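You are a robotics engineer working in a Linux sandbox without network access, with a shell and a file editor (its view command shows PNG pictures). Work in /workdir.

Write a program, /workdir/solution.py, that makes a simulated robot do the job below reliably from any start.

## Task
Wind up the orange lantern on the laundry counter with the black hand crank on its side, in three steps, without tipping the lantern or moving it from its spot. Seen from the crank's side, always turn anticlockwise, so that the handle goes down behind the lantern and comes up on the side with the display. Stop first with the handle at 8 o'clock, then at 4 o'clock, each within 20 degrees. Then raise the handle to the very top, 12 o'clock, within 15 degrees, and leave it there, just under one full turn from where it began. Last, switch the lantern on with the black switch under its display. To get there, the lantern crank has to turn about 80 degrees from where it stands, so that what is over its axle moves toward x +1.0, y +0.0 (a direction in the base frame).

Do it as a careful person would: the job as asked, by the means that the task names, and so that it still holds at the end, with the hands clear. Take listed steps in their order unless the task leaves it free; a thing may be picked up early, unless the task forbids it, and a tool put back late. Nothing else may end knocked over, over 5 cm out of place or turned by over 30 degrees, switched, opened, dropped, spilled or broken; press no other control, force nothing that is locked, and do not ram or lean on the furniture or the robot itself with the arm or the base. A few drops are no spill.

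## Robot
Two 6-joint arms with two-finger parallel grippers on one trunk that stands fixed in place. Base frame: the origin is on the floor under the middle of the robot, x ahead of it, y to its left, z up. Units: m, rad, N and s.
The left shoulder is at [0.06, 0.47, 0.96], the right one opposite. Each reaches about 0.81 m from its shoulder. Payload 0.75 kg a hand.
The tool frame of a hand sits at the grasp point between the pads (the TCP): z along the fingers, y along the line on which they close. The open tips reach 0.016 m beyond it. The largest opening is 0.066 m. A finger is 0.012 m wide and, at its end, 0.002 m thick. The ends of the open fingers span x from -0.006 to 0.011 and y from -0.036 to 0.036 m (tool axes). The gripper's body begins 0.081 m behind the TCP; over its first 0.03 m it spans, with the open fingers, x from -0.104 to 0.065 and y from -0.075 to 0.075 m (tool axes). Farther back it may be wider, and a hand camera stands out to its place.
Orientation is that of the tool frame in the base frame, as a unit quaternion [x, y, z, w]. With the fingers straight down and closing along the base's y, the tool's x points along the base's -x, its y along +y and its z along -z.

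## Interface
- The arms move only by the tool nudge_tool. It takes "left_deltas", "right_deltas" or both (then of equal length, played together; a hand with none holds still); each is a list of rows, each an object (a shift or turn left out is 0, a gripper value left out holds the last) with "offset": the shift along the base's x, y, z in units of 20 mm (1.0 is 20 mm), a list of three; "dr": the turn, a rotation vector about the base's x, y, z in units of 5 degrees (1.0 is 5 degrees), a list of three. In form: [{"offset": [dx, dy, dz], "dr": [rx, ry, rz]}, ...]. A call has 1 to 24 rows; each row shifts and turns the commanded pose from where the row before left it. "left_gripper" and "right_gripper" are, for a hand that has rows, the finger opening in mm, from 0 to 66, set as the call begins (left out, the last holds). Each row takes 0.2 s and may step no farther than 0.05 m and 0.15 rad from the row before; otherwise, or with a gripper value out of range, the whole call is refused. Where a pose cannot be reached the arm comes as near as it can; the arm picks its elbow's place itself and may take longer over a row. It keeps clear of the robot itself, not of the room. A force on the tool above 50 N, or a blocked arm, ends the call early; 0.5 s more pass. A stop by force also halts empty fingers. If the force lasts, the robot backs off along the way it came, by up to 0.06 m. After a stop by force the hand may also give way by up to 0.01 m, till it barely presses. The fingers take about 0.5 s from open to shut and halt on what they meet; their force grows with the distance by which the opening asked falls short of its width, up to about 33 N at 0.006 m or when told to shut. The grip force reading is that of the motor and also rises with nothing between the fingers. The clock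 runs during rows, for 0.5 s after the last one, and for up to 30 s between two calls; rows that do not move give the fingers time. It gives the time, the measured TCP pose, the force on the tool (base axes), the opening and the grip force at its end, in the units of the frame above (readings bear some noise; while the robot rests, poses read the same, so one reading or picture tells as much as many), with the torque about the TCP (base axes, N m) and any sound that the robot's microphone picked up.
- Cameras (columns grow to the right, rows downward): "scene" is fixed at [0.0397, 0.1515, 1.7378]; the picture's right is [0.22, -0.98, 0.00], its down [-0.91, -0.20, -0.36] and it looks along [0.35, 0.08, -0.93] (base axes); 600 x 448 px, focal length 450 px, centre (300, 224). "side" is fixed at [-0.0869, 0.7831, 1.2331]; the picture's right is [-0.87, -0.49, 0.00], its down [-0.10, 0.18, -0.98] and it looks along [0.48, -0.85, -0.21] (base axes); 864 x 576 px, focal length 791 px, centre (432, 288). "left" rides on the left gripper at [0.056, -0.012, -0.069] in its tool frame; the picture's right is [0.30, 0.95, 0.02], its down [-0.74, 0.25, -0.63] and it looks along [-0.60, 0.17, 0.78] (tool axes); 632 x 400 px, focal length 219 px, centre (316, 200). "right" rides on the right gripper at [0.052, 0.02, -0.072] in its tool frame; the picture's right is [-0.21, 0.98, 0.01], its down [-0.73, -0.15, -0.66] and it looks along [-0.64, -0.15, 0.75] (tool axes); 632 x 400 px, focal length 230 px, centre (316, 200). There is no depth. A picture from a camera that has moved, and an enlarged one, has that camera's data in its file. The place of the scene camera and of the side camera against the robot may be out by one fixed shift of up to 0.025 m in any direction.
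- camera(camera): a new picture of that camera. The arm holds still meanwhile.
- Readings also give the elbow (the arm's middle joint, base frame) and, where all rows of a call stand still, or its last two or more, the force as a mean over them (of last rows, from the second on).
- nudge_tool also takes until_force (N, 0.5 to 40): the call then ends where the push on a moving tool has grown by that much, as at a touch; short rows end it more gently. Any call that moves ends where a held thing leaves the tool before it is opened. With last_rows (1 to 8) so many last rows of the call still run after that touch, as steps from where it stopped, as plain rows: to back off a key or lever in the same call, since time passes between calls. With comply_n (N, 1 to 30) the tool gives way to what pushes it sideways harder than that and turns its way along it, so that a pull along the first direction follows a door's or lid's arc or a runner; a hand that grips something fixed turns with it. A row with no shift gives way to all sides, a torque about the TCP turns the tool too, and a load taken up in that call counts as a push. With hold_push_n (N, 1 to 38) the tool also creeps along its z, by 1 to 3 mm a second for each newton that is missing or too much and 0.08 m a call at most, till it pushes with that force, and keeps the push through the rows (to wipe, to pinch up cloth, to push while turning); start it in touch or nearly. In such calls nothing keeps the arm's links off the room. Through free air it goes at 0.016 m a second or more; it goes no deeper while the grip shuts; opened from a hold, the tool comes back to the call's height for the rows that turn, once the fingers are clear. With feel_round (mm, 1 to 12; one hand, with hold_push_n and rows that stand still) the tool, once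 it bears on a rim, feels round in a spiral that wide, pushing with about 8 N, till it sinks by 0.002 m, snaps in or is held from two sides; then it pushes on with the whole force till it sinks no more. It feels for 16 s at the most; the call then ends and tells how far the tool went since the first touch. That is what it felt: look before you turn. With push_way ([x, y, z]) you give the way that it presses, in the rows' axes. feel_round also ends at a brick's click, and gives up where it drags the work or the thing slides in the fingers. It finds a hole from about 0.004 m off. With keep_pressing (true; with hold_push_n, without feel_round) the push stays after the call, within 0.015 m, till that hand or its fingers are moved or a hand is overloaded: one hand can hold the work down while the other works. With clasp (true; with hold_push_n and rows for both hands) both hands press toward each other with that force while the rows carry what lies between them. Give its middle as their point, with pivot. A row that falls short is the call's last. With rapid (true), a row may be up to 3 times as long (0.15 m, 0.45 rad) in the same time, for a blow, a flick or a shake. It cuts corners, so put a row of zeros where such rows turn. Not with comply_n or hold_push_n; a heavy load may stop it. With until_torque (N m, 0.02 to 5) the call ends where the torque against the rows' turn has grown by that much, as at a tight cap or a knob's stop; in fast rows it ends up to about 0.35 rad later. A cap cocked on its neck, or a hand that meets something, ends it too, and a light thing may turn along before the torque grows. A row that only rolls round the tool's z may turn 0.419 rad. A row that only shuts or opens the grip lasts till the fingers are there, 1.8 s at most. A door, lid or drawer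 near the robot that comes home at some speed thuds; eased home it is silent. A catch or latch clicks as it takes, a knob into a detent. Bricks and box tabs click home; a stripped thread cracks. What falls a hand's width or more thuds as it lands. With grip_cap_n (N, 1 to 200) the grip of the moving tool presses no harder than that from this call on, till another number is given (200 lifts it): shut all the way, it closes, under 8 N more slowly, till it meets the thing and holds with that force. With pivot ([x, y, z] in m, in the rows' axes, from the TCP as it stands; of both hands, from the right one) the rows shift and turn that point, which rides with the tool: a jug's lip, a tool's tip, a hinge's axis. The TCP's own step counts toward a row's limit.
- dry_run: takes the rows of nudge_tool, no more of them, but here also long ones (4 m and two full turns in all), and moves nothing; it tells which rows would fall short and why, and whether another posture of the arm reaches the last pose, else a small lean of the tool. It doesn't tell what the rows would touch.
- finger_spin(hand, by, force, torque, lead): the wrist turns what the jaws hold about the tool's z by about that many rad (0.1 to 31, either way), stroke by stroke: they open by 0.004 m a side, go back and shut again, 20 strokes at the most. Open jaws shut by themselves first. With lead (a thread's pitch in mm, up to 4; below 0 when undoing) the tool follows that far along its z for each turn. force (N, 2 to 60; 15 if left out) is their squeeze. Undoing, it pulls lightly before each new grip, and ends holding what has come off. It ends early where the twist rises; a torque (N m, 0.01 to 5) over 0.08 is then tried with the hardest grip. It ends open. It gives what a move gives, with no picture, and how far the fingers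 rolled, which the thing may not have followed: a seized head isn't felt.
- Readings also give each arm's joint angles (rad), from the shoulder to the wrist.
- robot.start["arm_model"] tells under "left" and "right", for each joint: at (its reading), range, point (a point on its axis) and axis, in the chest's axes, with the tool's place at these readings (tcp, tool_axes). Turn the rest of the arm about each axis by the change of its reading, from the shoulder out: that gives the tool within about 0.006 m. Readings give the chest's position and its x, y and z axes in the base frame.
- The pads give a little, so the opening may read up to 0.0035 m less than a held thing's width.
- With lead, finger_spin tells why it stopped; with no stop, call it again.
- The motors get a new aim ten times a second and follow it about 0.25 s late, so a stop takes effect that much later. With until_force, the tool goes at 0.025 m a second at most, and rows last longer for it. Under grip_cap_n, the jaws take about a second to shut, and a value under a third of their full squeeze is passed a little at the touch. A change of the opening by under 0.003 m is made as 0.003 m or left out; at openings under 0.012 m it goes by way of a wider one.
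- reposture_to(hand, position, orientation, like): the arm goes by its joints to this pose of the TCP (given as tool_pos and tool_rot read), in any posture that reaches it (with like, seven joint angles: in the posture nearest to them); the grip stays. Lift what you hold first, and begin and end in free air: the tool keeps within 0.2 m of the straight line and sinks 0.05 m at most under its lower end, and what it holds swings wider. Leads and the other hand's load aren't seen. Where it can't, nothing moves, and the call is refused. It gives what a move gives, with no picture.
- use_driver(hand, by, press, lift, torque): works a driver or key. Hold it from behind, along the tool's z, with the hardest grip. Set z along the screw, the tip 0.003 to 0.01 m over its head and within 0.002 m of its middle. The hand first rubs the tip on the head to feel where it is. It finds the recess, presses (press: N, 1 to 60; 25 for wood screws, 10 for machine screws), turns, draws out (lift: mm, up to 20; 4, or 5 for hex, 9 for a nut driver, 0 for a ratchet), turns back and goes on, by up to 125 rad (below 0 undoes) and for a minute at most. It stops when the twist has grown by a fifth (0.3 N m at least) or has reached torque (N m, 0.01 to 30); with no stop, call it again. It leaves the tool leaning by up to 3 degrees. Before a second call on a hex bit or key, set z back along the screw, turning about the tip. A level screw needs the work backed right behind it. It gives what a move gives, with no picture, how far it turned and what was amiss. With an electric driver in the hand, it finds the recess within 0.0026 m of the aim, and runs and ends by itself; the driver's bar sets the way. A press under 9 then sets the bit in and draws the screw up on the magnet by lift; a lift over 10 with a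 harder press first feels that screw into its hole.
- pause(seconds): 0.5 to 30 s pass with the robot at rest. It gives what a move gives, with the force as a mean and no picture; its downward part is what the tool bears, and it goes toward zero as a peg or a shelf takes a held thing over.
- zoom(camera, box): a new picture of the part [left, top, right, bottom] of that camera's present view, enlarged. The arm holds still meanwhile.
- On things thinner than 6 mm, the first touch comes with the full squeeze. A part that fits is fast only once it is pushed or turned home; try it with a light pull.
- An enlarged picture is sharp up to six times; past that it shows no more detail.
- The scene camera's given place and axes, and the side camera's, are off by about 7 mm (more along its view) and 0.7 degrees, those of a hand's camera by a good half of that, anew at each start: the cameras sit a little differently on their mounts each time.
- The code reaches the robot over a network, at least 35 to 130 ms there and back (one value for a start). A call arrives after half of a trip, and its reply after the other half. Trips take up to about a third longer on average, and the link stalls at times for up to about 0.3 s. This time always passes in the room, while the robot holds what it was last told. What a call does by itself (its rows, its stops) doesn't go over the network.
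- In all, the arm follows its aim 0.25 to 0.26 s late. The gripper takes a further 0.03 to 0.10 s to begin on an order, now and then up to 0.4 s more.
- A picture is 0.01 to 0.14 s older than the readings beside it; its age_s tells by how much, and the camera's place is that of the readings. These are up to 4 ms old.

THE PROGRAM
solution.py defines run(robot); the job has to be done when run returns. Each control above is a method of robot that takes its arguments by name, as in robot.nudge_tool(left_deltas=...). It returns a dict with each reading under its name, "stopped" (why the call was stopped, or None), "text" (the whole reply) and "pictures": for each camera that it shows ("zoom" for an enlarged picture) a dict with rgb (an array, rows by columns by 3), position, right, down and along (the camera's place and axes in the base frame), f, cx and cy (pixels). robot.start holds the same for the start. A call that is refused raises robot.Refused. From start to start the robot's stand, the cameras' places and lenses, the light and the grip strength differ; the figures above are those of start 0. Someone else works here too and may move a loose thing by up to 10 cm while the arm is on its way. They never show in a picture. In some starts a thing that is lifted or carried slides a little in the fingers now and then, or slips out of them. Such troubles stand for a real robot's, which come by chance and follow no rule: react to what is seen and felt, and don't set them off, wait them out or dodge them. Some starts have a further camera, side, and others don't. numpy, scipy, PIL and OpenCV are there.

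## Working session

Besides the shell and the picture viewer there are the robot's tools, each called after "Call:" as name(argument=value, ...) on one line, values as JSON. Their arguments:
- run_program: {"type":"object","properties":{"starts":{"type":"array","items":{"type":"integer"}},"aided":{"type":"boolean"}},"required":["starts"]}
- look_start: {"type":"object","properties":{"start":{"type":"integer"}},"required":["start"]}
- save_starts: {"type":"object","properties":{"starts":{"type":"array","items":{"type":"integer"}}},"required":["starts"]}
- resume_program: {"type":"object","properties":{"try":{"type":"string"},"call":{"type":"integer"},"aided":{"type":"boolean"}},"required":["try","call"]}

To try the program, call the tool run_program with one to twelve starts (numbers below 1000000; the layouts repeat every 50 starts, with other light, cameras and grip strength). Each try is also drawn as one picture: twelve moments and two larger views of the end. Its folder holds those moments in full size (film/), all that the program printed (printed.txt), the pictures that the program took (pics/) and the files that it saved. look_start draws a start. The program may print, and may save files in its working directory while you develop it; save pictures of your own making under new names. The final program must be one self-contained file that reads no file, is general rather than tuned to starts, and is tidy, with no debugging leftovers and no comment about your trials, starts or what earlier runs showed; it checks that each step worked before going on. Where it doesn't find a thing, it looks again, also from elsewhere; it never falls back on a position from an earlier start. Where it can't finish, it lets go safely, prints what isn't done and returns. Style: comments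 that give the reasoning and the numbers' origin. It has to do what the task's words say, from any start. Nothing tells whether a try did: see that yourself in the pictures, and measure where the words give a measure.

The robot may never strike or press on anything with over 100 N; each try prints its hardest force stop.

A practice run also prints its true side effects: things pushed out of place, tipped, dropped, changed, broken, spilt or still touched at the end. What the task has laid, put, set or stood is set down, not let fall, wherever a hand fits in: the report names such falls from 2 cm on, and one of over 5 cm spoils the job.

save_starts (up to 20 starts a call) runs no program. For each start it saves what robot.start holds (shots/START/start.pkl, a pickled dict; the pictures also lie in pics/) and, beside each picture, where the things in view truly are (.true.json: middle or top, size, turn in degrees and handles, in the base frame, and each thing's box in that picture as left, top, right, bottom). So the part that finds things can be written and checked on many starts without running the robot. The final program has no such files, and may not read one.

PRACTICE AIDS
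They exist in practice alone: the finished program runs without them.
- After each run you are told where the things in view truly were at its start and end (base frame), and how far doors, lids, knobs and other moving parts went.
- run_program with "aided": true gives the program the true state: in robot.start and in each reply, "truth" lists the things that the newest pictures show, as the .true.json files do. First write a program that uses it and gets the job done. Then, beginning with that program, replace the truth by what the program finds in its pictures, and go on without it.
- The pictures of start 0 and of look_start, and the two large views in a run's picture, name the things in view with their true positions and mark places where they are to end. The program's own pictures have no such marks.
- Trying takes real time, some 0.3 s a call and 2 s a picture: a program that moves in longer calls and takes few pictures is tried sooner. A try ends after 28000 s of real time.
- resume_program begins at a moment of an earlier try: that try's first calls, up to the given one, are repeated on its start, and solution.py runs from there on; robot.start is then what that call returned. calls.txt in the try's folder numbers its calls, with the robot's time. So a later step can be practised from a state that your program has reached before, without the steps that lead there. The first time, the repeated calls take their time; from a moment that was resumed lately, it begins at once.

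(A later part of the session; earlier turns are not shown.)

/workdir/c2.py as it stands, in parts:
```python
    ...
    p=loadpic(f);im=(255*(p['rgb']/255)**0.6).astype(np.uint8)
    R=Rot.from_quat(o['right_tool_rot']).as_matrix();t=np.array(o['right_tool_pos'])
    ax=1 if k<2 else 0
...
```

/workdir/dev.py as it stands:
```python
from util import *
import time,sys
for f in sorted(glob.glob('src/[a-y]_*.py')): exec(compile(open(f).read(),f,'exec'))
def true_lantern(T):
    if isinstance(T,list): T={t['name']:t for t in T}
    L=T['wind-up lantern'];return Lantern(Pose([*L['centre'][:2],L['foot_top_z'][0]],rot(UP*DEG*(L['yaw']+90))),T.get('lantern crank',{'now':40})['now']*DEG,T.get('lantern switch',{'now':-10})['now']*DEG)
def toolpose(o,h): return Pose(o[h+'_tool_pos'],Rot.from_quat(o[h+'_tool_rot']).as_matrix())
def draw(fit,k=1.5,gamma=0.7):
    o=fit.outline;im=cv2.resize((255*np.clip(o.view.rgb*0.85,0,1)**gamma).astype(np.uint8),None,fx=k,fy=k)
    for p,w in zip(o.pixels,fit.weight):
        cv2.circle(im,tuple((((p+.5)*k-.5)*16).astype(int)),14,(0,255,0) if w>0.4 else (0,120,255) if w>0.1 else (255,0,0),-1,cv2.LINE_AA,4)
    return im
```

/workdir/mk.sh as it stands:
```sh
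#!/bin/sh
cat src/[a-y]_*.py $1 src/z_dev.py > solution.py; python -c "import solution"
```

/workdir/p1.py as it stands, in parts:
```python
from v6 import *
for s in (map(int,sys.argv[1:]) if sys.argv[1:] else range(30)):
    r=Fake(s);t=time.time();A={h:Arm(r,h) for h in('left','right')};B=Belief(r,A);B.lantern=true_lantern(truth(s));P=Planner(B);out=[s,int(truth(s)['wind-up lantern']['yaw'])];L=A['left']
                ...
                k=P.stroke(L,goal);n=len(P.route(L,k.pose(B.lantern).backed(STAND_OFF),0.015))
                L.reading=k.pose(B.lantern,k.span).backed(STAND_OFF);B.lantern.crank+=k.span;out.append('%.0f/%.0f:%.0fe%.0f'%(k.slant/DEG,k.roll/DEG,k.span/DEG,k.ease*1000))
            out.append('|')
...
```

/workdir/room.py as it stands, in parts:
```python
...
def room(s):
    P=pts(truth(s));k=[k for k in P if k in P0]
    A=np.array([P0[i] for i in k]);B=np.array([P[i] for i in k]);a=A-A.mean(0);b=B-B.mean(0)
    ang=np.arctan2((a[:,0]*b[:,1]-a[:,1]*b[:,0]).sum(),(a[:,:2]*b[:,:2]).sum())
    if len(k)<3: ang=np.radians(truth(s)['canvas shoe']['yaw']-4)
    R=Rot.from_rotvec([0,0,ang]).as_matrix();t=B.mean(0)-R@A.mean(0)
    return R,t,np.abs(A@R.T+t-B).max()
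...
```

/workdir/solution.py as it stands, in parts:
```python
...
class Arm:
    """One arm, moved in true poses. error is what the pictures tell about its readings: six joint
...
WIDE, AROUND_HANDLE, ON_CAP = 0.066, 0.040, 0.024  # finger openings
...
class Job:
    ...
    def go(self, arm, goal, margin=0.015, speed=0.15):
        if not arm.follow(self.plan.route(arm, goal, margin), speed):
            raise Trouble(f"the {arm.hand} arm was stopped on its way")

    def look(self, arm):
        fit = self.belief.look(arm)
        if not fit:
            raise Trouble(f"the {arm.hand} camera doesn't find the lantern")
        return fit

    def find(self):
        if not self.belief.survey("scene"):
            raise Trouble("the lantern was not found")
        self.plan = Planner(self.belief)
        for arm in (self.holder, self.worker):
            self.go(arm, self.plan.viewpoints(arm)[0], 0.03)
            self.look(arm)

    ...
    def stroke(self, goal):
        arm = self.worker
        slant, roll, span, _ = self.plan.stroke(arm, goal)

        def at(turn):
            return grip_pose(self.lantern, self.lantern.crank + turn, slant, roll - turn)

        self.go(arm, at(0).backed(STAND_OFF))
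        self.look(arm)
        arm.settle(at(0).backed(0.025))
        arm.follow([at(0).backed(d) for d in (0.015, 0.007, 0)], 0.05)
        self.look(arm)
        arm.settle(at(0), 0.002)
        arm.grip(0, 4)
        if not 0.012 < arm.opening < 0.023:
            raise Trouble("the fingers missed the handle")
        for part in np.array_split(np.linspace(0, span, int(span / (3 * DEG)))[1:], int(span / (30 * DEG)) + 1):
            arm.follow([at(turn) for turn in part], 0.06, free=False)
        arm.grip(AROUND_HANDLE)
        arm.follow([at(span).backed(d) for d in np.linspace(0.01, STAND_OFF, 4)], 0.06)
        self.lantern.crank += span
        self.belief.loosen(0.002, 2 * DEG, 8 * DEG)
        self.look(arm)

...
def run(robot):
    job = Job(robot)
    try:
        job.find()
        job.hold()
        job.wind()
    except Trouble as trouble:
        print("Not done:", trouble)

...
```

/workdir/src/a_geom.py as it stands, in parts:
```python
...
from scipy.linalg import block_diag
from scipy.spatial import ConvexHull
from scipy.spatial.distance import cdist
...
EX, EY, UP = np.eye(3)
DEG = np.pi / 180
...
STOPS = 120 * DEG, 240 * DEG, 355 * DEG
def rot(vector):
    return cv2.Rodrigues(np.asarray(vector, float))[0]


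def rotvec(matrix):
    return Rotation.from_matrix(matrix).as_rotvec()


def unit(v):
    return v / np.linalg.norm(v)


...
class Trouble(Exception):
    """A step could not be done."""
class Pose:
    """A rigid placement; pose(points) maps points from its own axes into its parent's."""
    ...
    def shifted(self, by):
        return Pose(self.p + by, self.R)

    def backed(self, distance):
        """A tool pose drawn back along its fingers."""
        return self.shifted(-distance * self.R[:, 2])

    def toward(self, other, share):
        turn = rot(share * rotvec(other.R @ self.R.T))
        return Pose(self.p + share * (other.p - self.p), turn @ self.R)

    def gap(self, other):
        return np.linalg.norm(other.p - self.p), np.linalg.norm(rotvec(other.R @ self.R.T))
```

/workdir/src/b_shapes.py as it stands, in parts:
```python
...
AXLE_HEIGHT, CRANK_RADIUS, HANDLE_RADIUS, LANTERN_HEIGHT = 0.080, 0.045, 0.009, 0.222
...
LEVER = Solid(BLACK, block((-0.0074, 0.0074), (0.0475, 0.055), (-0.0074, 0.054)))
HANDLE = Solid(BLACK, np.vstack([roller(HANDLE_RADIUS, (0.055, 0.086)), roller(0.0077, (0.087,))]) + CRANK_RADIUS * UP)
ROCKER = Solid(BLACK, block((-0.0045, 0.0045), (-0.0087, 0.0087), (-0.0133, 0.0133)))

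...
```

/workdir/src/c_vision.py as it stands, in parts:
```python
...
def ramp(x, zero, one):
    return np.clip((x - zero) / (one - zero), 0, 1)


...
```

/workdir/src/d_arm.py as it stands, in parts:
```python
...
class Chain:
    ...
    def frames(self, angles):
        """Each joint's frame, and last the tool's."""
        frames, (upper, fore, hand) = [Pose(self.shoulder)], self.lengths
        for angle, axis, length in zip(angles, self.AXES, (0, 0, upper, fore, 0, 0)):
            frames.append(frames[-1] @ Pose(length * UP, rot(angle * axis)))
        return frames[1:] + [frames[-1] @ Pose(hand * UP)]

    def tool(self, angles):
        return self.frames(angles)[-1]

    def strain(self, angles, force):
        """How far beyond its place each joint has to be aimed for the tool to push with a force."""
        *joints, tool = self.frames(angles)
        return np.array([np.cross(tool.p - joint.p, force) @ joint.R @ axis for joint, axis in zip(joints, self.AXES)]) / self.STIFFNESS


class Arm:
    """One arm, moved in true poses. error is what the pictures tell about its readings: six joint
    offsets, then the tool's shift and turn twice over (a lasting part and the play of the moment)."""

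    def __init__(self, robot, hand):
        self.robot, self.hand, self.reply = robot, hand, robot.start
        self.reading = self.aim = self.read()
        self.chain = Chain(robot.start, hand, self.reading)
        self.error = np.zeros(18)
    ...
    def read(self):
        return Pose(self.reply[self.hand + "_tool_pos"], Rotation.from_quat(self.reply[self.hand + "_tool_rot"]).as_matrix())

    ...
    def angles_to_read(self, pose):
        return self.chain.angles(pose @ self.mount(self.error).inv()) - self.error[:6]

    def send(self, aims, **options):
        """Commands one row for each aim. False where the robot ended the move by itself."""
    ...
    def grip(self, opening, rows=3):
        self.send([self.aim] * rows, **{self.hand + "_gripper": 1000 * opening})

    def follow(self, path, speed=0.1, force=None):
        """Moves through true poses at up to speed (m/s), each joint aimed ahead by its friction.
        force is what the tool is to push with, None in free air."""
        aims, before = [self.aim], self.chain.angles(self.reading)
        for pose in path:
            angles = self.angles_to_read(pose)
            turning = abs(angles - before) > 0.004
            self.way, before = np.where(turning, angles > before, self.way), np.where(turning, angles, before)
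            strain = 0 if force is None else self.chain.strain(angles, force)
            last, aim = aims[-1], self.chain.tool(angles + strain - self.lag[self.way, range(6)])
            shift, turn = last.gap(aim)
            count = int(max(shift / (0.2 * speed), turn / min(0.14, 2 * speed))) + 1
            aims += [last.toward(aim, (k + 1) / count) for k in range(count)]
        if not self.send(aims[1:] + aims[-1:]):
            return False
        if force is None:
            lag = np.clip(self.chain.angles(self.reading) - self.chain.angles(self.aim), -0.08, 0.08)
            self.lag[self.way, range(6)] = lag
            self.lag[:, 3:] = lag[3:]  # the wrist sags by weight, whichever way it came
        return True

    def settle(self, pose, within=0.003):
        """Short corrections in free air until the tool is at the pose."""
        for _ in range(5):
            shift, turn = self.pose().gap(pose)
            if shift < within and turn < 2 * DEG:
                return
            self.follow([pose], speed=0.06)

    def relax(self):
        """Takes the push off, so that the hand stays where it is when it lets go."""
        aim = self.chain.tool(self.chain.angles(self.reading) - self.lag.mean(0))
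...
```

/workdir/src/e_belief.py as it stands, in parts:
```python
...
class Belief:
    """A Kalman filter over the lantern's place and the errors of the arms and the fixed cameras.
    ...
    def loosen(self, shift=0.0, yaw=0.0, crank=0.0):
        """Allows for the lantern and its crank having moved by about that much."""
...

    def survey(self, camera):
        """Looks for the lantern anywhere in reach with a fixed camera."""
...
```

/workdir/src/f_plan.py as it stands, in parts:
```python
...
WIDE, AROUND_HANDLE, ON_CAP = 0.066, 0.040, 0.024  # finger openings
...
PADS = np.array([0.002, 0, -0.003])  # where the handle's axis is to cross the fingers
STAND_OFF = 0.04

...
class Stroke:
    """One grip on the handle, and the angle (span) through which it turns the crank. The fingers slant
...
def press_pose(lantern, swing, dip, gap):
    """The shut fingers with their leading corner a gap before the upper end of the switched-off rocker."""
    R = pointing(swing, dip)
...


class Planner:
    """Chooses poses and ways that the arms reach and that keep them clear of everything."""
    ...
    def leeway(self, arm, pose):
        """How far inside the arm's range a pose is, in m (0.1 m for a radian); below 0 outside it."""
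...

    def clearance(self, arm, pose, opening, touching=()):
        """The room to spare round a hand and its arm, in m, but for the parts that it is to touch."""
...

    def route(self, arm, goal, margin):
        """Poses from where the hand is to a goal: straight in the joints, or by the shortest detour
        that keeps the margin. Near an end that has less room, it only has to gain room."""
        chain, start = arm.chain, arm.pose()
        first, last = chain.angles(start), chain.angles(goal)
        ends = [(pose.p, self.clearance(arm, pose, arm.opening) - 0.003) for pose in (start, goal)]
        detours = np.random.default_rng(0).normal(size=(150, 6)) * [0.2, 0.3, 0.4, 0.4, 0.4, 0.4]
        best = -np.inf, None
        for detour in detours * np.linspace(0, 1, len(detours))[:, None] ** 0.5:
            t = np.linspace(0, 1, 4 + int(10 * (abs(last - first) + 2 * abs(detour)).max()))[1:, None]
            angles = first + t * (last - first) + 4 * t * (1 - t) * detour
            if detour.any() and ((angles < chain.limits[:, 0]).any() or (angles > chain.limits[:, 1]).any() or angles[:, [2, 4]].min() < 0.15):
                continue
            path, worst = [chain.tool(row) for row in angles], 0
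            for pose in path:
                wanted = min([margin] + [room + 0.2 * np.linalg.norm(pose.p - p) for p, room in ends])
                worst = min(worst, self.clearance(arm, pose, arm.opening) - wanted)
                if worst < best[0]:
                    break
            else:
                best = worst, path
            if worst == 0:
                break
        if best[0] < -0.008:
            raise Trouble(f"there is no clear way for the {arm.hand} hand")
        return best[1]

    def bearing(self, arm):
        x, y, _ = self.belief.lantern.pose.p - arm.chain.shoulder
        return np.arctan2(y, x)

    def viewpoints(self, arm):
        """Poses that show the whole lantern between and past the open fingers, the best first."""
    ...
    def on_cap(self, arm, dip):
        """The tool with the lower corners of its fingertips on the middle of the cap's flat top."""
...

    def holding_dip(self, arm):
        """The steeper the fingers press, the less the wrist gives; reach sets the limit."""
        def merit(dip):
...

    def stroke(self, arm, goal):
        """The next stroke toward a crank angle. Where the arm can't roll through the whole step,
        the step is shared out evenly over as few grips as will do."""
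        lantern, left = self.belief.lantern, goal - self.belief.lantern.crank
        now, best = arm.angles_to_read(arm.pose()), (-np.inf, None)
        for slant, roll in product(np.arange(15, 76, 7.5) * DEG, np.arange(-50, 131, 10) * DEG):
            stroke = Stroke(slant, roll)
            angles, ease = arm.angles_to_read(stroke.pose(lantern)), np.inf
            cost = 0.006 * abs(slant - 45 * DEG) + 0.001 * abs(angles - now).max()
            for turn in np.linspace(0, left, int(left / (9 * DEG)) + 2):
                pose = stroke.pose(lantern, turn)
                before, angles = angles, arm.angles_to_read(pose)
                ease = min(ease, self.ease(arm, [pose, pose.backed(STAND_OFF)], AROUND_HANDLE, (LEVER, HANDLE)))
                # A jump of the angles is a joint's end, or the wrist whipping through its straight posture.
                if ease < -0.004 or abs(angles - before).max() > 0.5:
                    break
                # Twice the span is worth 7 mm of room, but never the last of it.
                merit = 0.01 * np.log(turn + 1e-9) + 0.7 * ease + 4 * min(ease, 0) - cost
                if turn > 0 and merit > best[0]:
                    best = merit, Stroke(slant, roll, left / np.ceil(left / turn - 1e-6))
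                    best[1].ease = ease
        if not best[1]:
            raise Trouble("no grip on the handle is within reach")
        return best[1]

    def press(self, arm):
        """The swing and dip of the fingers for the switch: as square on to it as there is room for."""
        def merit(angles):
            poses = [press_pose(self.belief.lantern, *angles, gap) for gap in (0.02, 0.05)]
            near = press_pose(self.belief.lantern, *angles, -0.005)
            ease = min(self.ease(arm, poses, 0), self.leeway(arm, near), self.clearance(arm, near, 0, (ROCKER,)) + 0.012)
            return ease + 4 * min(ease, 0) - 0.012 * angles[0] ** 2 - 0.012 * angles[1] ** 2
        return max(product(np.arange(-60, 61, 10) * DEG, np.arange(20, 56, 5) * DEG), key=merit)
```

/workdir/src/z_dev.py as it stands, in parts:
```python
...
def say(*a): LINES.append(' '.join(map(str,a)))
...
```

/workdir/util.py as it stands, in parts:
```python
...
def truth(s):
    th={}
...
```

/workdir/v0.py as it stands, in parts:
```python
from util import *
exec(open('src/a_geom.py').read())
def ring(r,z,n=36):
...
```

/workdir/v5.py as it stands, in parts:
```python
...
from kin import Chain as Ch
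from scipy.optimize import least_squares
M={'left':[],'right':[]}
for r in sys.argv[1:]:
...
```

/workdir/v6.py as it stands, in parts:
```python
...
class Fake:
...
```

```bash
cd /workdir && python - <<'E'
s=open('src/f_plan.py').read()
a=s.index('    def route(');b=s.index('    def bearing(')
s=s[:a]+'''    def route(self, arm, goal, margin):
        """Poses from where the hand is to a goal: straight in the joints, or drawn back and lifted as far
        as it takes to keep the margin. Near an end that has less room, it only has to gain room."""
        chain, start, best = arm.chain, arm.pose(), (-0.006, None)
        ends = [(pose.p, self.clearance(arm, pose, arm.opening) - 0.002) for pose in (start, goal)]
        for back, lift, bow in sorted(product((0, 0.025, 0.05, 0.08), (0, 0.03, 0.07, 0.12, 0.18), (0, 0.04, 0.1)), key=sum):
            # The way also bows toward the shoulder, where there is both reach and room.
            aside = lift * UP + bow * unit((chain.shoulder - goal.p) * [1, 1, 0])
            out, home = start.backed(back), goal.backed(back)
            corners = [chain.angles(pose) for pose in (start, out, out.shifted(aside), home.shifted(aside), home, goal)]
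            legs = [np.linspace(a, b, int(np.ceil(12 * abs(b - a).max())) + 1)[1:] for a, b in zip(corners, corners[1:])]
            path, worst = [chain.tool(row) for row in np.vstack(legs)] or [goal], 0
            for pose in path:
                wanted = min([margin] + [room + 0.15 * np.linalg.norm(pose.p - p) for p, room in ends])
                worst = min(worst, self.clearance(arm, pose, arm.opening) - wanted, 10 * (self.leeway(arm, pose) + 0.003))
                if worst <= best[0]:
                    break
            else:
                best = worst, path
            if worst == 0:
                break
        if not best[1]:
            raise Trouble(f"there is no clear way for the {arm.hand} hand")
        return best[1]

'''+s[b:]
a=s.index('    def stroke(');b=s.index('    def press(')
s=s[:a]+'''    def stroke(self, arm, goal):
        """The next stroke toward a crank angle. Where the arm can't roll through the whole step,
        the step is shared out evenly over as few grips as will do."""
        lantern, left = self.belief.lantern, goal - self.belief.lantern.crank
        now, best = arm.angles_to_read(arm.pose()), (-np.inf, None)
        for slant, roll in product(np.arange(26, 71, 4) * DEG, np.arange(-50, 121, 4) * DEG):
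            stroke = Stroke(slant, roll)
            angles = arm.angles_to_read(stroke.pose(lantern))
            ease = self.ease(arm, [stroke.pose(lantern).backed(STAND_OFF)], AROUND_HANDLE, CRANK)
            cost = 0.006 * abs(slant - 45 * DEG) + 0.002 * abs(angles - now).max()
            for turn in np.linspace(0, left, int(left / (4 * DEG)) + 2):
                pose = stroke.pose(lantern, turn)
                before, angles = angles, arm.angles_to_read(pose)
                ease = min(ease, self.ease(arm, [pose], AROUND_HANDLE, CRANK), self.leeway(arm, pose.backed(LET_GO)))
                # A jump of the angles is a joint's end, or the wrist whipping through its straight posture.
                if ease < -0.003 or abs(angles - before).max() > 0.45:
                    break
                # Twice the span is worth 10 mm of room, but never the last of it.
                merit = 0.01 * np.log(turn + 1e-9) + 0.7 * ease + 4 * min(ease, 0) - cost
                if turn > 0 and merit > best[0]:
                    best = merit, Stroke(slant, roll, left / np.ceil(left / turn - 1e-6))
                    best[1].ease = ease
        if not best[1]:
            raise Trouble("no grip on the handle is within reach")
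        return best[1]

'''+s[b:]
s=s.replace("STAND_OFF = 0.04","STAND_OFF, LET_GO = 0.03, 0.012  # how far back from the handle the hand is before a grip, and after it")
open('src/f_plan.py','w').write(s)
s=open('src/b_shapes.py').read()
s=s.replace("ROCKER = Solid","CRANK = LEVER, HANDLE\nROCKER = Solid")
open('src/b_shapes.py','w').write(s)
s=open('p1.py').read()
s=s.replace("k.span).backed(STAND_OFF)","k.span).backed(LET_GO)").replace("k.ease*1000))","k.ease*1000)+('' if n<25 else '*%d'%n))")
open('p1.py','w').write(s)
E
cat > pp.sh <<'E'
python p1.py $(seq 0 14) > /tmp/a.txt & python p1.py $(seq 15 29) > /tmp/b.txt; wait; cat /tmp/a.txt /tmp/b.txt | sort -k2,2n
E
sh pp.sh
```

```text
20 -147 c65 v12 62/98:20e10*51 54/94:15e6 58/90:15e3 54/82:8e1 42/58:11e1*77 42/54:11e10 | 42/54:15e7 42/50:17e3 42/46:22e0 42/42:22e1 42/42:22e2 46/38:22e11 | 46/42:23e10 46/42:23e11 54/42:23e12 58/46:23e12 58/46:23e11 | sw 0 25 e12 38 17s
27 -142 c69 v11 54/98:16e12*48 50/94:11e9 50/94:13e2 50/90:10e-0 42/58:15e8*75 42/58:15e7 | 42/58:24e1 42/46:19e4 42/42:19e2 42/42:29e1 42/38:14e10 46/30:14e11 | 46/46:29e10 46/46:29e11 58/50:29e12 58/50:14e12 54/42:14e12 | sw -10 25 e12 33 15s
13 -141 c100 v7 66/102:11e5*46 66/98:8e2 70/94:8e2 70/90:4e3 70/90:4e2 70/90:4e-1 no grip on the handle is within reach 5s
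12 -139 c63 v12 38/54:20e10 38/54:20e9 38/54:20e9 38/50:20e10 | 38/50:24e9 38/42:32e5 42/42:32e0 38/30:32e10 | 38/38:38e8 50/42:26e12 50/42:26e12 50/42:26e12 | sw -10 25 e12 45 13s
26 -138 c36 v12 there is no clear way for the left hand 2s
17 -137 c36 v15 38/46:27e10 38/46:27e10 38/34:27e10 | 38/42:40e9 38/38:40e3 38/22:40e9 | 38/34:38e10 46/38:38e11 50/38:38e12 | sw -10 25 e12 47 13s
6 -126 c58 v12 38/54:27e10 38/54:27e9 38/50:27e10 | 38/50:40e8 38/38:40e2 38/26:40e9 | 38/42:38e9 46/42:38e11 54/50:38e11 | sw 0 25 e12 57 12s
28 -125 c35 v12 38/54:27e9 38/50:27e10 38/42:27e10 | 38/46:40e9 38/38:40e3 38/22:40e10 | 38/38:38e10 46/38:38e11 54/46:38e12 | sw 0 25 e12 57 14s
19 -97 c59 v10 38/42:80e10*26 | 38/42:40e9*32 38/34:80e4 | 38/6:115e10 | sw 0 25 e12 there is no clear way for the left hand 9s
5 -96 c39 v13 46/18:40e11 50/-14:20e12 50/-26:20e12 | 38/38:40e9*31 38/34:80e4 | 38/6:115e10 | sw 0 25 e12 there is no clear way for the left hand 13s
15 -95 c12 v15 46/18:40e11 50/-14:20e12 54/-30:20e12 | 38/34:40e10*29 38/30:40e4 38/6:40e10 | 34/6:115e9 | sw 0 25 e12 42 15s
1 -94 c78 v9 34/46:80e9*29 | 38/42:40e9*29 38/34:80e4 | 34/2:115e9 | sw 0 25 e12 there is no clear way for the left hand 9s
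11 -93 c64 v12 46/18:40e11 50/-14:20e12 54/-30:20e12 | 38/34:40e10*34 38/34:80e4 | 38/10:115e10 | sw 0 25 e12 there is no clear way for the left hand 14s
21 -93 c90 v12 38/46:80e10*29 | 38/42:40e9*32 38/34:80e4 | 34/2:115e9 | sw 0 25 e12 there is no clear way for the left hand 9s
29 -92 c41 v12 42/34:40e10 42/-2:40e10 | 38/38:40e9*30 38/34:80e4 | 38/6:115e10 | sw 0 25 e12 there is no clear way for the left hand 12s
24 -91 c36 v12 46/18:40e11 50/-14:20e12 54/-30:20e12 | 38/34:40e10*30 38/30:40e4 38/6:40e10 | 34/14:115e9 | sw 0 25 e12 there is no clear way for the left hand 15s
3 -91 c43 v12 42/30:40e10 46/-10:20e11 46/-26:20e11 | 38/38:40e9*32 38/34:80e4 | 38/6:115e10 | sw 0 25 e12 there is no clear way for the left hand 13s
0 -89 c20 v12 46/18:40e11 50/-14:20e12 54/-30:20e12 | 38/34:40e10*34 38/34:80e4 | 34/6:115e9 | sw 0 25 e12 there is no clear way for the left hand 14s
9 -89 c85 v8 26/46:80e8*43 | 38/38:40e9 38/34:80e4 | 30/-2:58e9 46/34:29e11 46/10:29e11 | sw 0 25 e12 there is no clear way for the left hand 13s
14 -87 c92 v12 46/18:40e11*25 50/-14:20e12 54/-30:20e12 | 38/34:40e10*31 38/30:40e4 38/6:40e10 | 38/6:115e10 | sw 0 25 e12 there is no clear way for the left hand 15s
16 -86 c51 v12 46/18:40e11 50/-14:20e12 54/-30:20e12 | 38/34:40e10*30 38/30:40e4 38/6:40e10 | 38/6:115e10 | sw 0 25 e12 there is no clear way for the left hand 15s
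23 -83 c65 v15 46/18:40e11*26 50/-14:20e12 54/-30:20e12 | 38/34:40e10*30 38/30:40e4 38/6:40e10 | 38/6:115e10 | sw 0 25 e12 there is no clear way for the left hand 14s
10 -51 c89 v12 42/30:40e10 50/-14:20e12 50/-26:20e12 | 46/-14:24e11 42/-10:24e4 42/-10:24e-0 42/-14:24e1 38/-22:24e7 | 34/-26:58e8 46/-50:57e11 | sw -30 25 e12 there is no clear way for the left hand 20s
22 -46 c64 v11 42/18:40e9 50/-14:20e12 50/-26:20e12 | 46/-14:24e11 42/-10:24e4 42/-14:18e1 42/-14:27e2 38/-22:27e4 | 30/-26:58e9 46/-50:57e11 | sw -40 25 e12 there is no clear way for the left hand 19s
8 -45 c22 v13 46/2:40e11 50/-14:20e12 50/-26:20e12 | 50/-18:20e12 46/-18:20e5 46/-18:20e1 42/42:30e1*43 42/38:30e8 | 46/58:115e5 | sw -30 25 e12 46 17s
4 -41 c80 v10 46/2:40e11 50/-14:20e12 50/-26:20e12 | 46/-14:24e9 46/-14:24e3 46/-18:18e1 46/-22:18e1 42/-22:18e2 42/-30:18e7 | 34/-26:58e8 46/-50:57e11 | sw -30 25 e9 there is no clear way for the left hand 20s
18 -40 c69 v12 46/2:40e11 50/-14:20e12 50/-26:20e12 | 46/-18:20e11 46/-14:20e3 46/-18:20e1 42/42:30e1*43 42/38:30e8 | 42/50:115e2 | sw -30 25 e8 there is no clear way for the left hand 17s
2 -37 c70 v12 46/6:40e11 50/-14:20e12 50/-26:20e12 | 50/-18:20e12 46/-18:20e5 46/-18:20e1 42/42:30e1*44 42/38:30e8 | 34/46:38e9 26/74:38e8 42/98:38e10 | sw -20 20 e4 27 20s
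7 -36 c76 v12 46/2:40e11 50/-14:20e12 50/-26:20e12 | 46/-18:20e11 46/-14:20e4 42/42:27e1*41 42/42:27e1 42/38:27e10 | 42/34:115e0 | sw -30 20 e4 there is no clear way for the left hand 17s
25 -35 c86 v12 46/6:40e11 50/-14:20e12 50/-26:20e12 | 46/-18:20e11 46/-14:20e3 46/-18:20e1 42/42:30e1*43 42/38:30e8 | 26/42:38e8 42/-42:38e11*49 46/-50:38e11 | sw -50 20 e1 51 21s
```

```bash
cd /workdir && python - <<'E'
s=open('src/f_plan.py').read()
a=s.index("                # Twice the span is worth");b=s.index("                    best[1].ease")
s=s[:a]+'''                # Twice the span is worth 10 mm of room, but never the last of it.
                span = left / np.ceil(left / (turn + 1e-6))
                merit = 0.01 * np.log(span) + 0.7 * ease + 4 * min(ease, 0) - cost
                if turn > 0 and merit > best[0]:
                    best = merit, Stroke(slant, roll, span)
'''+s[b:]
open('src/f_plan.py','w').write(s)
E
cat > p3.py <<'E'
from v6 import *
s=3
r=Fake(s);A={h:Arm(r,h) for h in('left','right')};B=Belief(r,A);B.lantern=true_lantern(truth(s));P=Planner(B);L=A['left']
d=P.holding_dip(A['right']);A['right'].reading=P.on_cap(A['right'],d);r.start['right_opening']=0.024;r.start['left_opening']=0.04
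B.lantern.crank=240*DEG;L.reading=Stroke(38*DEG,6*DEG).pose(B.lantern,115*DEG).backed(.012);B.lantern.crank=355*DEG
g=press_pose(B.lantern,0,25*DEG,.04)
print(L.chain.angles(L.reading),L.chain.angles(g),L.reading.R[:,2])
for t in range(0,116,15): 
    B.lantern.crank=240*DEG;print(L.chain.angles(Stroke(38*DEG,6*DEG).pose(B.lantern,t*DEG)))
E
python p3.py
```

```text
[-0.2952  1.1164  0.9941 -1.6789  1.9956  0.0589] [-1.3063  0.5951  1.6754  1.388   1.087  -2.1625] [-0.5534 -0.7785  0.2961]
[-0.4353  0.4722  1.7213 -1.1917  0.8437  2.0065]
[-0.3989  0.5524  1.5613 -1.0695  1.1109  1.627 ]
[-0.374   0.6326  1.4315 -1.0572  1.3225  1.3789]
[-0.3531  0.7248  1.3056 -1.096   1.5158  1.1486]
[-0.3367  0.8214  1.192  -1.1754  1.6817  0.9198]
[-0.3249  0.9148  1.0996 -1.2887  1.8131  0.6862]
[-0.3177  0.9978  1.0373 -1.4276  1.906   0.4493]
[-0.3151  1.0643  1.0127 -1.5812  1.9609  0.2165]
```

```bash
cd /workdir && python - <<'E'
s=open('src/f_plan.py').read()
a=s.index('    def route(');b=s.index('    def bearing(')
s=s[:a]+'''    def route(self, arm, goal, margin):
        """Poses from where the hand is to a goal: straight in the joints, but drawn back at both ends and
        bowed in between as far as it takes to keep the margin. Near an end that has less room, it only
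        has to gain room."""
        chain, start = arm.chain, arm.pose()
        ends = [(pose.p, self.clearance(arm, pose, arm.opening) - 0.002) for pose in (start, goal)]
        t = np.linspace(0, 1, 3 + int(10 * abs(chain.angles(goal) - chain.angles(start)).max()))[1:-1, None]

        def way(shape):
            out, home = ([pose.backed(share * 0.1 * abs(shape[6])) for share in (0.5, 1)] for pose in (start, goal))
            bow = (1 - t) * chain.angles(out[1]) + t * chain.angles(home[1]) + np.sin(np.pi * t) * shape[:6]
            return out + [chain.tool(angles) for angles in bow] + home[::-1] + [goal]

        def lack(pose):
            wanted = min([margin] + [room + 0.15 * np.linalg.norm(pose.p - p) for p, room in ends])
            return max(0, wanted - self.clearance(arm, pose, arm.opening)) + 3 * max(0, -0.002 - self.leeway(arm, pose))

        # The search begins with the straight way, then with the shoulder or the elbow raised.
        for shape in np.array([[0, 0, 0, 0, 0, 0, 0.01], [0, -0.5, 0, 0, 0, 0, 0.3], [0, 0, -0.5, 0, 0, 0, 0.5]]):
            found = least_squares(lambda shape: np.r_[[lack(pose) for pose in way(shape)], 0.004 * shape], shape, max_nfev=15, x_scale=0.2)
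            if found.fun[:-7].max() < 0.005:
                return way(found.x)
        raise Trouble(f"there is no clear way for the {arm.hand} hand")

'''+s[b:]
open('src/f_plan.py','w').write(s)
s=open('src/a_geom.py').read()
s=s.replace("from scipy.spatial import","from scipy.optimize import least_squares\nfrom scipy.spatial import")
open('src/a_geom.py','w').write(s)
s=open('p1.py').read()
s=s.replace("for s in (map","""_r=Planner.route
def route(s,arm,goal,m):
    t=time.time();p=_r(s,arm,goal,m);q=np.array([arm.chain.angles(x) for x in [arm.pose()]+p]);j=abs(np.diff(q,axis=0)).max()
    if j>.4 or time.time()-t>3: out.append('<j%.1f %.0fs>'%(j,time.time()-t))
    return p
Planner.route=route
for s in (map""")
open('p1.py','w').write(s)
E
sh pp.sh
```

```text
20 -147 c65 v12 62/98:20e10*40 54/94:15e6 58/90:15e3 54/82:8e1 <j0.1 4s> 42/54:7e12*63 42/54:15e3 | 42/54:15e7 42/50:17e3 42/46:22e0 46/42:22e1 42/38:22e5 46/38:22e11 | 46/38:23e11 46/38:23e11 50/42:23e12 50/46:23e12 50/50:23e10 | sw 0 25 e12 24 27s
27 -142 c69 v11 54/98:16e12*40 46/98:16e5 54/90:12e5 58/86:9e2 <j0.1 3s> 42/58:14e8*63 42/54:14e8 | 42/54:20e6 42/46:20e2 42/42:20e3 42/34:20e2 42/34:20e8 46/38:20e11 | 46/46:29e10 46/46:29e11 58/50:29e12 58/54:29e9 | sw -10 25 e12 23 25s
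13 -141 c100 v7 66/102:11e5*33 66/98:8e2 70/94:8e2 70/90:4e3 70/90:4e2 70/90:4e-1 no grip on the handle is within reach 6s
12 -139 c63 v12 38/54:20e10 38/54:20e9 38/54:20e9 38/50:20e10 | 38/50:24e10 38/42:32e5 38/34:32e2 38/30:32e10 | 38/38:38e8 50/42:38e9 50/30:19e12 50/34:19e12 | sw -10 25 e12 24 19s
26 -138 c36 v12 54/98:20e12*40 50/90:12e11 54/90:16e5 <j0.1 4s> 38/54:16e11*63 38/50:16e10 | 38/50:24e9 42/46:32e1 38/34:32e2 38/34:32e9 | 38/42:38e9 46/34:26e11 54/38:26e12 50/46:26e12 | sw -10 25 e12 23 26s
17 -137 c36 v15 38/50:40e7 38/46:40e10 | 38/46:60e5 38/38:60e2 | 38/26:38e10 46/34:38e11 50/38:38e12 | sw -10 25 e12 24 17s
6 -126 c58 v12 38/54:27e10 38/54:27e9 38/50:27e10 | 38/50:40e8 38/34:40e4 38/26:40e9 | 26/42:58e7 50/34:29e12 50/42:29e12 | sw 0 25 e12 <j0.1 3s> 51 22s
28 -125 c35 v12 38/50:27e10 38/46:27e10 38/42:27e10 | 38/46:40e9 38/30:40e4 38/22:40e10 | 34/42:58e7 50/30:29e12 50/38:29e12 | sw 0 25 e12 49 21s
19 -97 c59 v10 38/42:80e10*25 | 38/26:40e10 38/34:80e4 | 38/6:115e10 | sw 0 25 e12 37 15s
5 -96 c39 v13 38/38:80e10 | 38/26:40e10 38/34:80e4 | 38/6:115e10 | sw 0 25 e12 36 15s
15 -95 c12 v15 38/38:80e10*25 | 38/26:40e10 38/34:80e3 | 34/6:115e9 | sw 0 25 e12 35 16s
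1 -94 c78 v9 34/46:80e9*28 | 38/26:40e10 38/34:80e4 | 34/2:115e9 | sw 0 25 e12 <j0.1 4s> 37 17s
11 -93 c64 v12 38/38:80e10*25 | 38/26:40e10 38/34:80e4 | 38/10:115e10 | sw 0 25 e12 35 15s
21 -93 c90 v12 38/46:80e10*27 | 38/26:40e10 38/34:80e4 | 34/2:115e9 | sw 0 25 e12 37 15s
29 -92 c41 v12 38/38:80e10 | 38/26:40e10 38/34:80e4 | 38/6:115e10 | sw 0 25 e12 36 14s
24 -91 c36 v12 there is no clear way for the right hand 3s
3 -91 c43 v12 38/38:80e10 | 38/26:40e10 38/34:80e4 | 38/6:115e10 | sw 0 25 e12 36 16s
0 -89 c20 v12 38/38:80e10*25 | 38/26:40e10 38/34:80e4 | 34/6:115e9 | sw 0 25 e12 35 16s
9 -89 c85 v8 26/46:80e8*35 | 38/26:40e10 38/34:80e4 | 30/2:115e8 | sw 0 25 e12 36 15s
14 -87 c92 v12 38/38:80e10*33 | 38/26:40e10 42/30:80e0 | 38/6:115e10 | sw 0 25 e12 35 16s
16 -86 c51 v12 38/38:80e10*32 | 38/26:40e10 42/30:80e0 | 38/6:115e10 | sw 0 25 e12 35 17s
23 -83 c65 v15 38/38:80e10*33 | 38/26:40e10 42/30:80e0 | 38/6:115e10 | sw 0 25 e12 35 16s
10 -51 c89 v12 42/34:80e7 | 46/-14:24e11 42/-10:24e4 42/-10:24e-0 42/-18:24e2 38/-22:24e7 | 38/-26:58e9 46/-50:57e11 | sw -30 25 e12 <j0.1 4s> 38 23s
22 -46 c64 v11 42/42:80e6 | 46/-14:24e11 42/-10:24e4 42/-10:24e-0 42/-18:24e2 42/-26:24e5 | 42/50:115e6*37 | sw -40 25 e12 35 22s
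8 -45 c22 v13 38/102:80e10*25 | 34/50:40e7 34/38:40e1 34/38:40e1 | 46/58:115e5 | sw -30 25 e12 34 18s
4 -41 c80 v10 30/98:80e9*27 | 34/50:40e4 42/42:27e3 42/38:27e3 42/38:27e10 | 46/50:115e1 | sw -30 25 e9 35 18s
18 -40 c69 v12 34/102:80e9*26 | 38/50:30e9 38/42:30e3 42/38:30e1 42/38:30e8 | 42/50:115e2 | sw -30 25 e8 36 18s
2 -37 c70 v12 38/102:80e9*25 | 34/46:40e7 38/38:27e3 38/34:27e4 42/38:27e10 | 34/46:38e9 26/82:77e3 | sw -20 20 e4 21 21s
7 -36 c76 v12 38/102:80e10*25 | 38/54:40e5 38/38:27e3 38/34:27e4 42/38:27e10 | 42/34:115e0 | sw -30 20 e4 38 18s
25 -35 c86 v12 34/102:80e9*26 | 34/50:40e6 38/38:27e3 38/34:27e4 42/38:27e10 | 30/46:38e8 34/-38:77e9*46 | sw -50 20 e1 45 21s
```

```bash
cd /workdir && python - <<'E'
s=open('src/d_arm.py').read()
a=s.index('    def strain(');b=s.index('class Arm:')
s=s[:a]+'''    def strain(self, angles, force, torque):
        """How far beyond its place each joint has to be aimed for the tool to give a force and a torque."""
        *joints, tool = self.frames(angles)
        loads = [(torque + np.cross(tool.p - joint.p, force)) @ joint.R @ axis for joint, axis in zip(joints, self.AXES)]
        return loads / self.STIFFNESS


'''+s[b:]
a=s.index('    def follow(');b=s.index('    def settle(')
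s=s[:a]+'''    def follow(self, path, speed=0.1, loads=None):
        """Moves through true poses at up to speed (m/s), each joint aimed ahead by its friction. In
        contact, the path begins where the tool is, and loads gives a force and a torque for each pose."""
        aims, before = [self.aim], self.angles_to_read(path[0] if loads else self.pose())
        for index in range(bool(loads), len(path)):
            angles = self.angles_to_read(path[index])
            turning = abs(angles - before) > (0.0005 if loads else 0.004)
            self.way, before = np.where(turning, angles > before, self.way), np.where(turning, angles, before)
            strain = self.chain.strain(angles, *loads[index]) if loads else 0
            last, aim = aims[-1], self.chain.tool(angles + strain - self.lag[self.way, range(6)])
            shift, turn = last.gap(aim)
            count = int(max(shift / (0.2 * speed), turn / min(0.14, 2 * speed))) + 1
            aims += [last.toward(aim, (k + 1) / count) for k in range(count)]
        if not self.send(aims[1:] + ([] if loads else aims[-1:])):
            return False
        if not loads:
            lag = np.clip(self.chain.angles(self.reading) - self.chain.angles(self.aim), -0.08, 0.08)
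            self.lag[self.way, range(6)] = lag
            self.lag[:, 3:] = lag[3:]  # the wrist sags by weight, whichever way it came
        return True

'''+s[b:]
open('src/d_arm.py','w').write(s)
E
cat > src/g_job.py <<'E'


# ---------------------------------------------------------------- the job

GIVE = 3.5 * DEG  # how far the hand goes before the crank follows, as the pads give


class Job:
    def __init__(self, robot):
        self.robot = robot
        self.worker, self.holder = Arm(robot, "left"), Arm(robot, "right")
        self.belief = Belief(robot, {arm.hand: arm for arm in (self.worker, self.holder)})
        self.plan, self.push = None, 7.0

    @property
    def lantern(self):
        return self.belief.lantern

    def go(self, arm, goal, margin=0.015, speed=0.15):
        if not arm.follow(self.plan.route(arm, goal, margin), speed):
            raise Trouble(f"the {arm.hand} arm was stopped on its way")

    def look(self, arm):
        fit = self.belief.look(arm)
        if not fit:
            raise Trouble(f"the {arm.hand} camera doesn't find the lantern")
        return fit

    def find(self):
        if not self.belief.survey("scene"):
            raise Trouble("the lantern was not found")
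        self.plan = Planner(self.belief)
        for arm in (self.worker, self.holder):
            self.go(arm, self.plan.viewpoints(arm)[0], 0.03)
            self.look(arm)

    def hold(self):
        arm, dip = self.holder, self.plan.holding_dip(self.holder)
        self.go(arm, self.plan.on_cap(arm, dip).shifted(0.02 * UP).backed(0.05), 0.025)
        self.look(arm)
        arm.grip(ON_CAP)
        self.go(arm, self.plan.on_cap(arm, dip).shifted(0.02 * UP), speed=0.06)
        self.look(arm)
        arm.settle(self.plan.on_cap(arm, dip).shifted(0.008 * UP))
        arm.send([arm.aim] * 15, hold_push_n=25, push_way=[0, 0, -1], keep_pressing=True)

    def roll(self, span):
        arm, lantern = self.worker, self.lantern
        axle, axis, start = lantern.pose(AXLE_HEIGHT * UP), lantern.pose.R[:, 1], arm.pose()
        spoke = np.cross(axis, np.cross(start(PADS) - axle, axis))
        turned = rolled = 0.0
        for _ in range(int(span / (5 * DEG)) + 4):
            step = min(10 * DEG, span + GIVE - turned)
            path, loads = [], []
            for more in np.linspace(0, step, 4):
                R, swing = rot((rolled + 1.05 * more) * axis) @ start.R, rot((turned + more) * axis)
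                path.append(Pose(axle + swing @ (start(PADS) - axle) - R @ PADS, R))
                out = swing @ unit(spoke)
                along = np.cross(axis, out)
                loads.append((self.push * (along - out * out[2] * ramp(-along[2], 0, 0.3)), 0.35 * axis))
            if step < 2 * DEG or self.plan.ease(arm, path[-1:], arm.opening, CRANK) < -0.004:
                break
            if not arm.follow(path, 0.05, loads):
                break
            now, aimed = arm.pose(), turned + step
            turned = np.arctan2(np.cross(spoke, now(PADS) - axle) @ axis, spoke @ (now(PADS) - axle))
            rolled = rotvec(now.R @ start.R.T) @ axis
            say("      aimed %.1f turned %.1f rolled %.1f push %.1f est %.1f" % (aimed / DEG, turned / DEG, rolled / DEG, self.push, (lantern.crank + turned - GIVE) / DEG),
                "r %.1f a %.1f" % (1000 * np.linalg.norm(np.cross(now(PADS) - axle, axis)), 1000 * (now(PADS) - axle) @ axis), (np.array(arm.reply["right_tool_pos"]) - self.holder.reading.p) * 1000)
            self.push = np.clip(self.push + 0.4 * (aimed - turned) / DEG, 0, 18)
        return max(turned - GIVE, 0)

    def stroke(self, goal):
        arm = self.worker
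        stroke = self.plan.stroke(arm, goal)
        say("STROKE %.0f/%.0f:%.0f e%.0f" % (stroke.slant / DEG, stroke.roll / DEG, stroke.span / DEG, stroke.ease * 1000))
        self.go(arm, stroke.pose(self.lantern).backed(STAND_OFF))
        self.look(arm)
        arm.settle(stroke.pose(self.lantern).backed(0.022))
        arm.follow([stroke.pose(self.lantern).backed(d) for d in (0.015, 0.007, 0)], 0.05)
        self.look(arm)
        arm.settle(stroke.pose(self.lantern), 0.002)
        arm.grip(0, 4)
        if not 0.012 < arm.opening < 0.023:
            raise Trouble("the fingers missed the handle")
        turned = self.roll(min(stroke.span, goal - self.lantern.crank))
        arm.relax()
        arm.grip(AROUND_HANDLE)
        arm.follow([arm.pose().backed(LET_GO)], 0.04)
        self.lantern.crank += turned
        self.belief.loosen(0.002, 2 * DEG, 5 * DEG)
        self.look(arm)

    def wind(self):
        self.worker.grip(AROUND_HANDLE)
        for goal in STOPS:
            for _ in range(10):
                if self.lantern.crank > goal - 6 * DEG:
                    break
                self.stroke(goal)
            else:
                raise Trouble("the crank doesn't turn")
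            self.robot.pause(seconds=2)

    def switch_on(self):
        arm = self.worker
        angles = self.plan.press(arm)
        self.go(arm, press_pose(self.lantern, *angles, 0.04), 0.025)
        self.look(arm)
        arm.grip(0)
        arm.settle(press_pose(self.lantern, *angles, 0.018))
        self.look(arm)
        arm.settle(press_pose(self.lantern, *angles, 0.008), 0.002)
        arm.follow([press_pose(self.lantern, *angles, gap) for gap in (0.008, 0.004, 0, -0.003)], 0.02, [(np.zeros(3), np.zeros(3))] * 4)
        for force in (3, 6, 9):
            arm.follow([press_pose(self.lantern, *angles, gap) for gap in (0, -0.003)], 0.02, [(force * self.lantern.pose.R[:, 0], np.zeros(3))] * 2)
        arm.follow([press_pose(self.lantern, *angles, gap) for gap in (0.01, 0.02, 0.04)], 0.04)
        arm.grip(AROUND_HANDLE)
        self.belief.look(arm, learn=False)

    def withdraw(self):
        arm = self.holder
        arm.send([arm.aim.shifted(0.01 * k * UP) for k in range(1, 9)])
        for arm in (self.worker, self.holder):
            self.go(arm, self.plan.viewpoints(arm)[0], 0.03)
            self.belief.look(arm, learn=False)


def run(robot):
    job = Job(robot)
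    try:
        job.find()
        job.hold()
        job.wind()
        job.switch_on()
        job.withdraw()
    except Trouble as trouble:
        print("Not done:", trouble)
E
./mk.sh
```

```text
(no output)
```

Call:
run_program(starts=[3], aided=true)

```text
start 3: the program ran to its end; ended at 222 s after 143 calls; force stops 0; side effects: lantern is still touched; picture: runs/014_start3/film.png
truly, at the start (base frame, m): lantern crank middle [0.478, 0.138, 0.984], turned to 40.0 degrees (shut 0.0, open 360.0); lantern switch middle [0.406, 0.079, 0.923], turned to -10.0 degrees (shut -10.0, open 10.0); wind-up lantern middle [0.455, 0.078, 0.989], turned -91.0 degrees; canvas shoe middle [0.448, -0.257, 0.915], turned 0.0 degrees; hand towel middle [0.49, 0.571, 0.939], its own corners [[0.32, 0.538, 0.822], [0.641, 0.568, 0.811], [0.652, 0.584, 0.843], [0.336, 0.586, 0.823]], 12% lying open; tea towel middle [0.63, 0.495, 1.192], its own corners [[0.487, 0.484, 1.089], [0.76, 0.486, 1.098], [0.768, 0.516, 1.09], [0.496, 0.504, 1.1]], 12% lying open; shoe dryer button middle [0.552, -0.289, 0.898], slid to -0.0 (shut 0.0, open 0.003)
truly, at the end (base frame, m): lantern crank middle [0.43, 0.134, 0.985], turned to 322.4 degrees (shut 0.0, open 360.0); lantern switch middle [0.405, 0.072, 0.923], turned to -10.0 degrees (shut -10.0, open 10.0); wind-up lantern middle [0.454, 0.074, 0.989], turned -87.0 degrees; canvas shoe middle [0.448, -0.257, 0.915], turned 0.0 degrees; shoe dryer middle [0.713, -0.17, 0.948], turned -87.0 degrees; shoe dryer button middle [0.552, -0.289, 0.898], slid to -0.0 (shut 0.0, open 0.003); hand towel middle [0.49, 0.571, 0.939], its own corners [[0.32, 0.538, 0.822], [0.641, 0.568, 0.811], [0.652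, 0.584, 0.843], [0.336, 0.586, 0.823]], 12% lying open; succulent middle [0.855, 0.139, 0.927], turned 23.0 degrees
truly, parts that move: lantern crank turns from 0 (shut) to 360 (open) degrees: 40 at the start, 40 to 322.4 on the way, 322.4 at the end; lantern switch turns from -10 (shut) to 10 (open) degrees: -10 at the start, -10 to -10 on the way, -10 at the end; shoe dryer button slides from 0 (shut) to 3 (open) mm: -0 at the start, -0 to -0 on the way, -0 at the end; sewing drawer slides from 0 (shut) to 390 (open) mm: 0 at the start, 0 to 0 on the way, 0 at the end
Not done: the left camera doesn't find the lantern
{'tilt': 4, 'back': 0, 'top': 322.4, 'shift': 24, 'yaw': 16.0, 't': 221.9} || crank 322.4 sw -10.0 d[-1 -4] yaw +4 tilt 0
```

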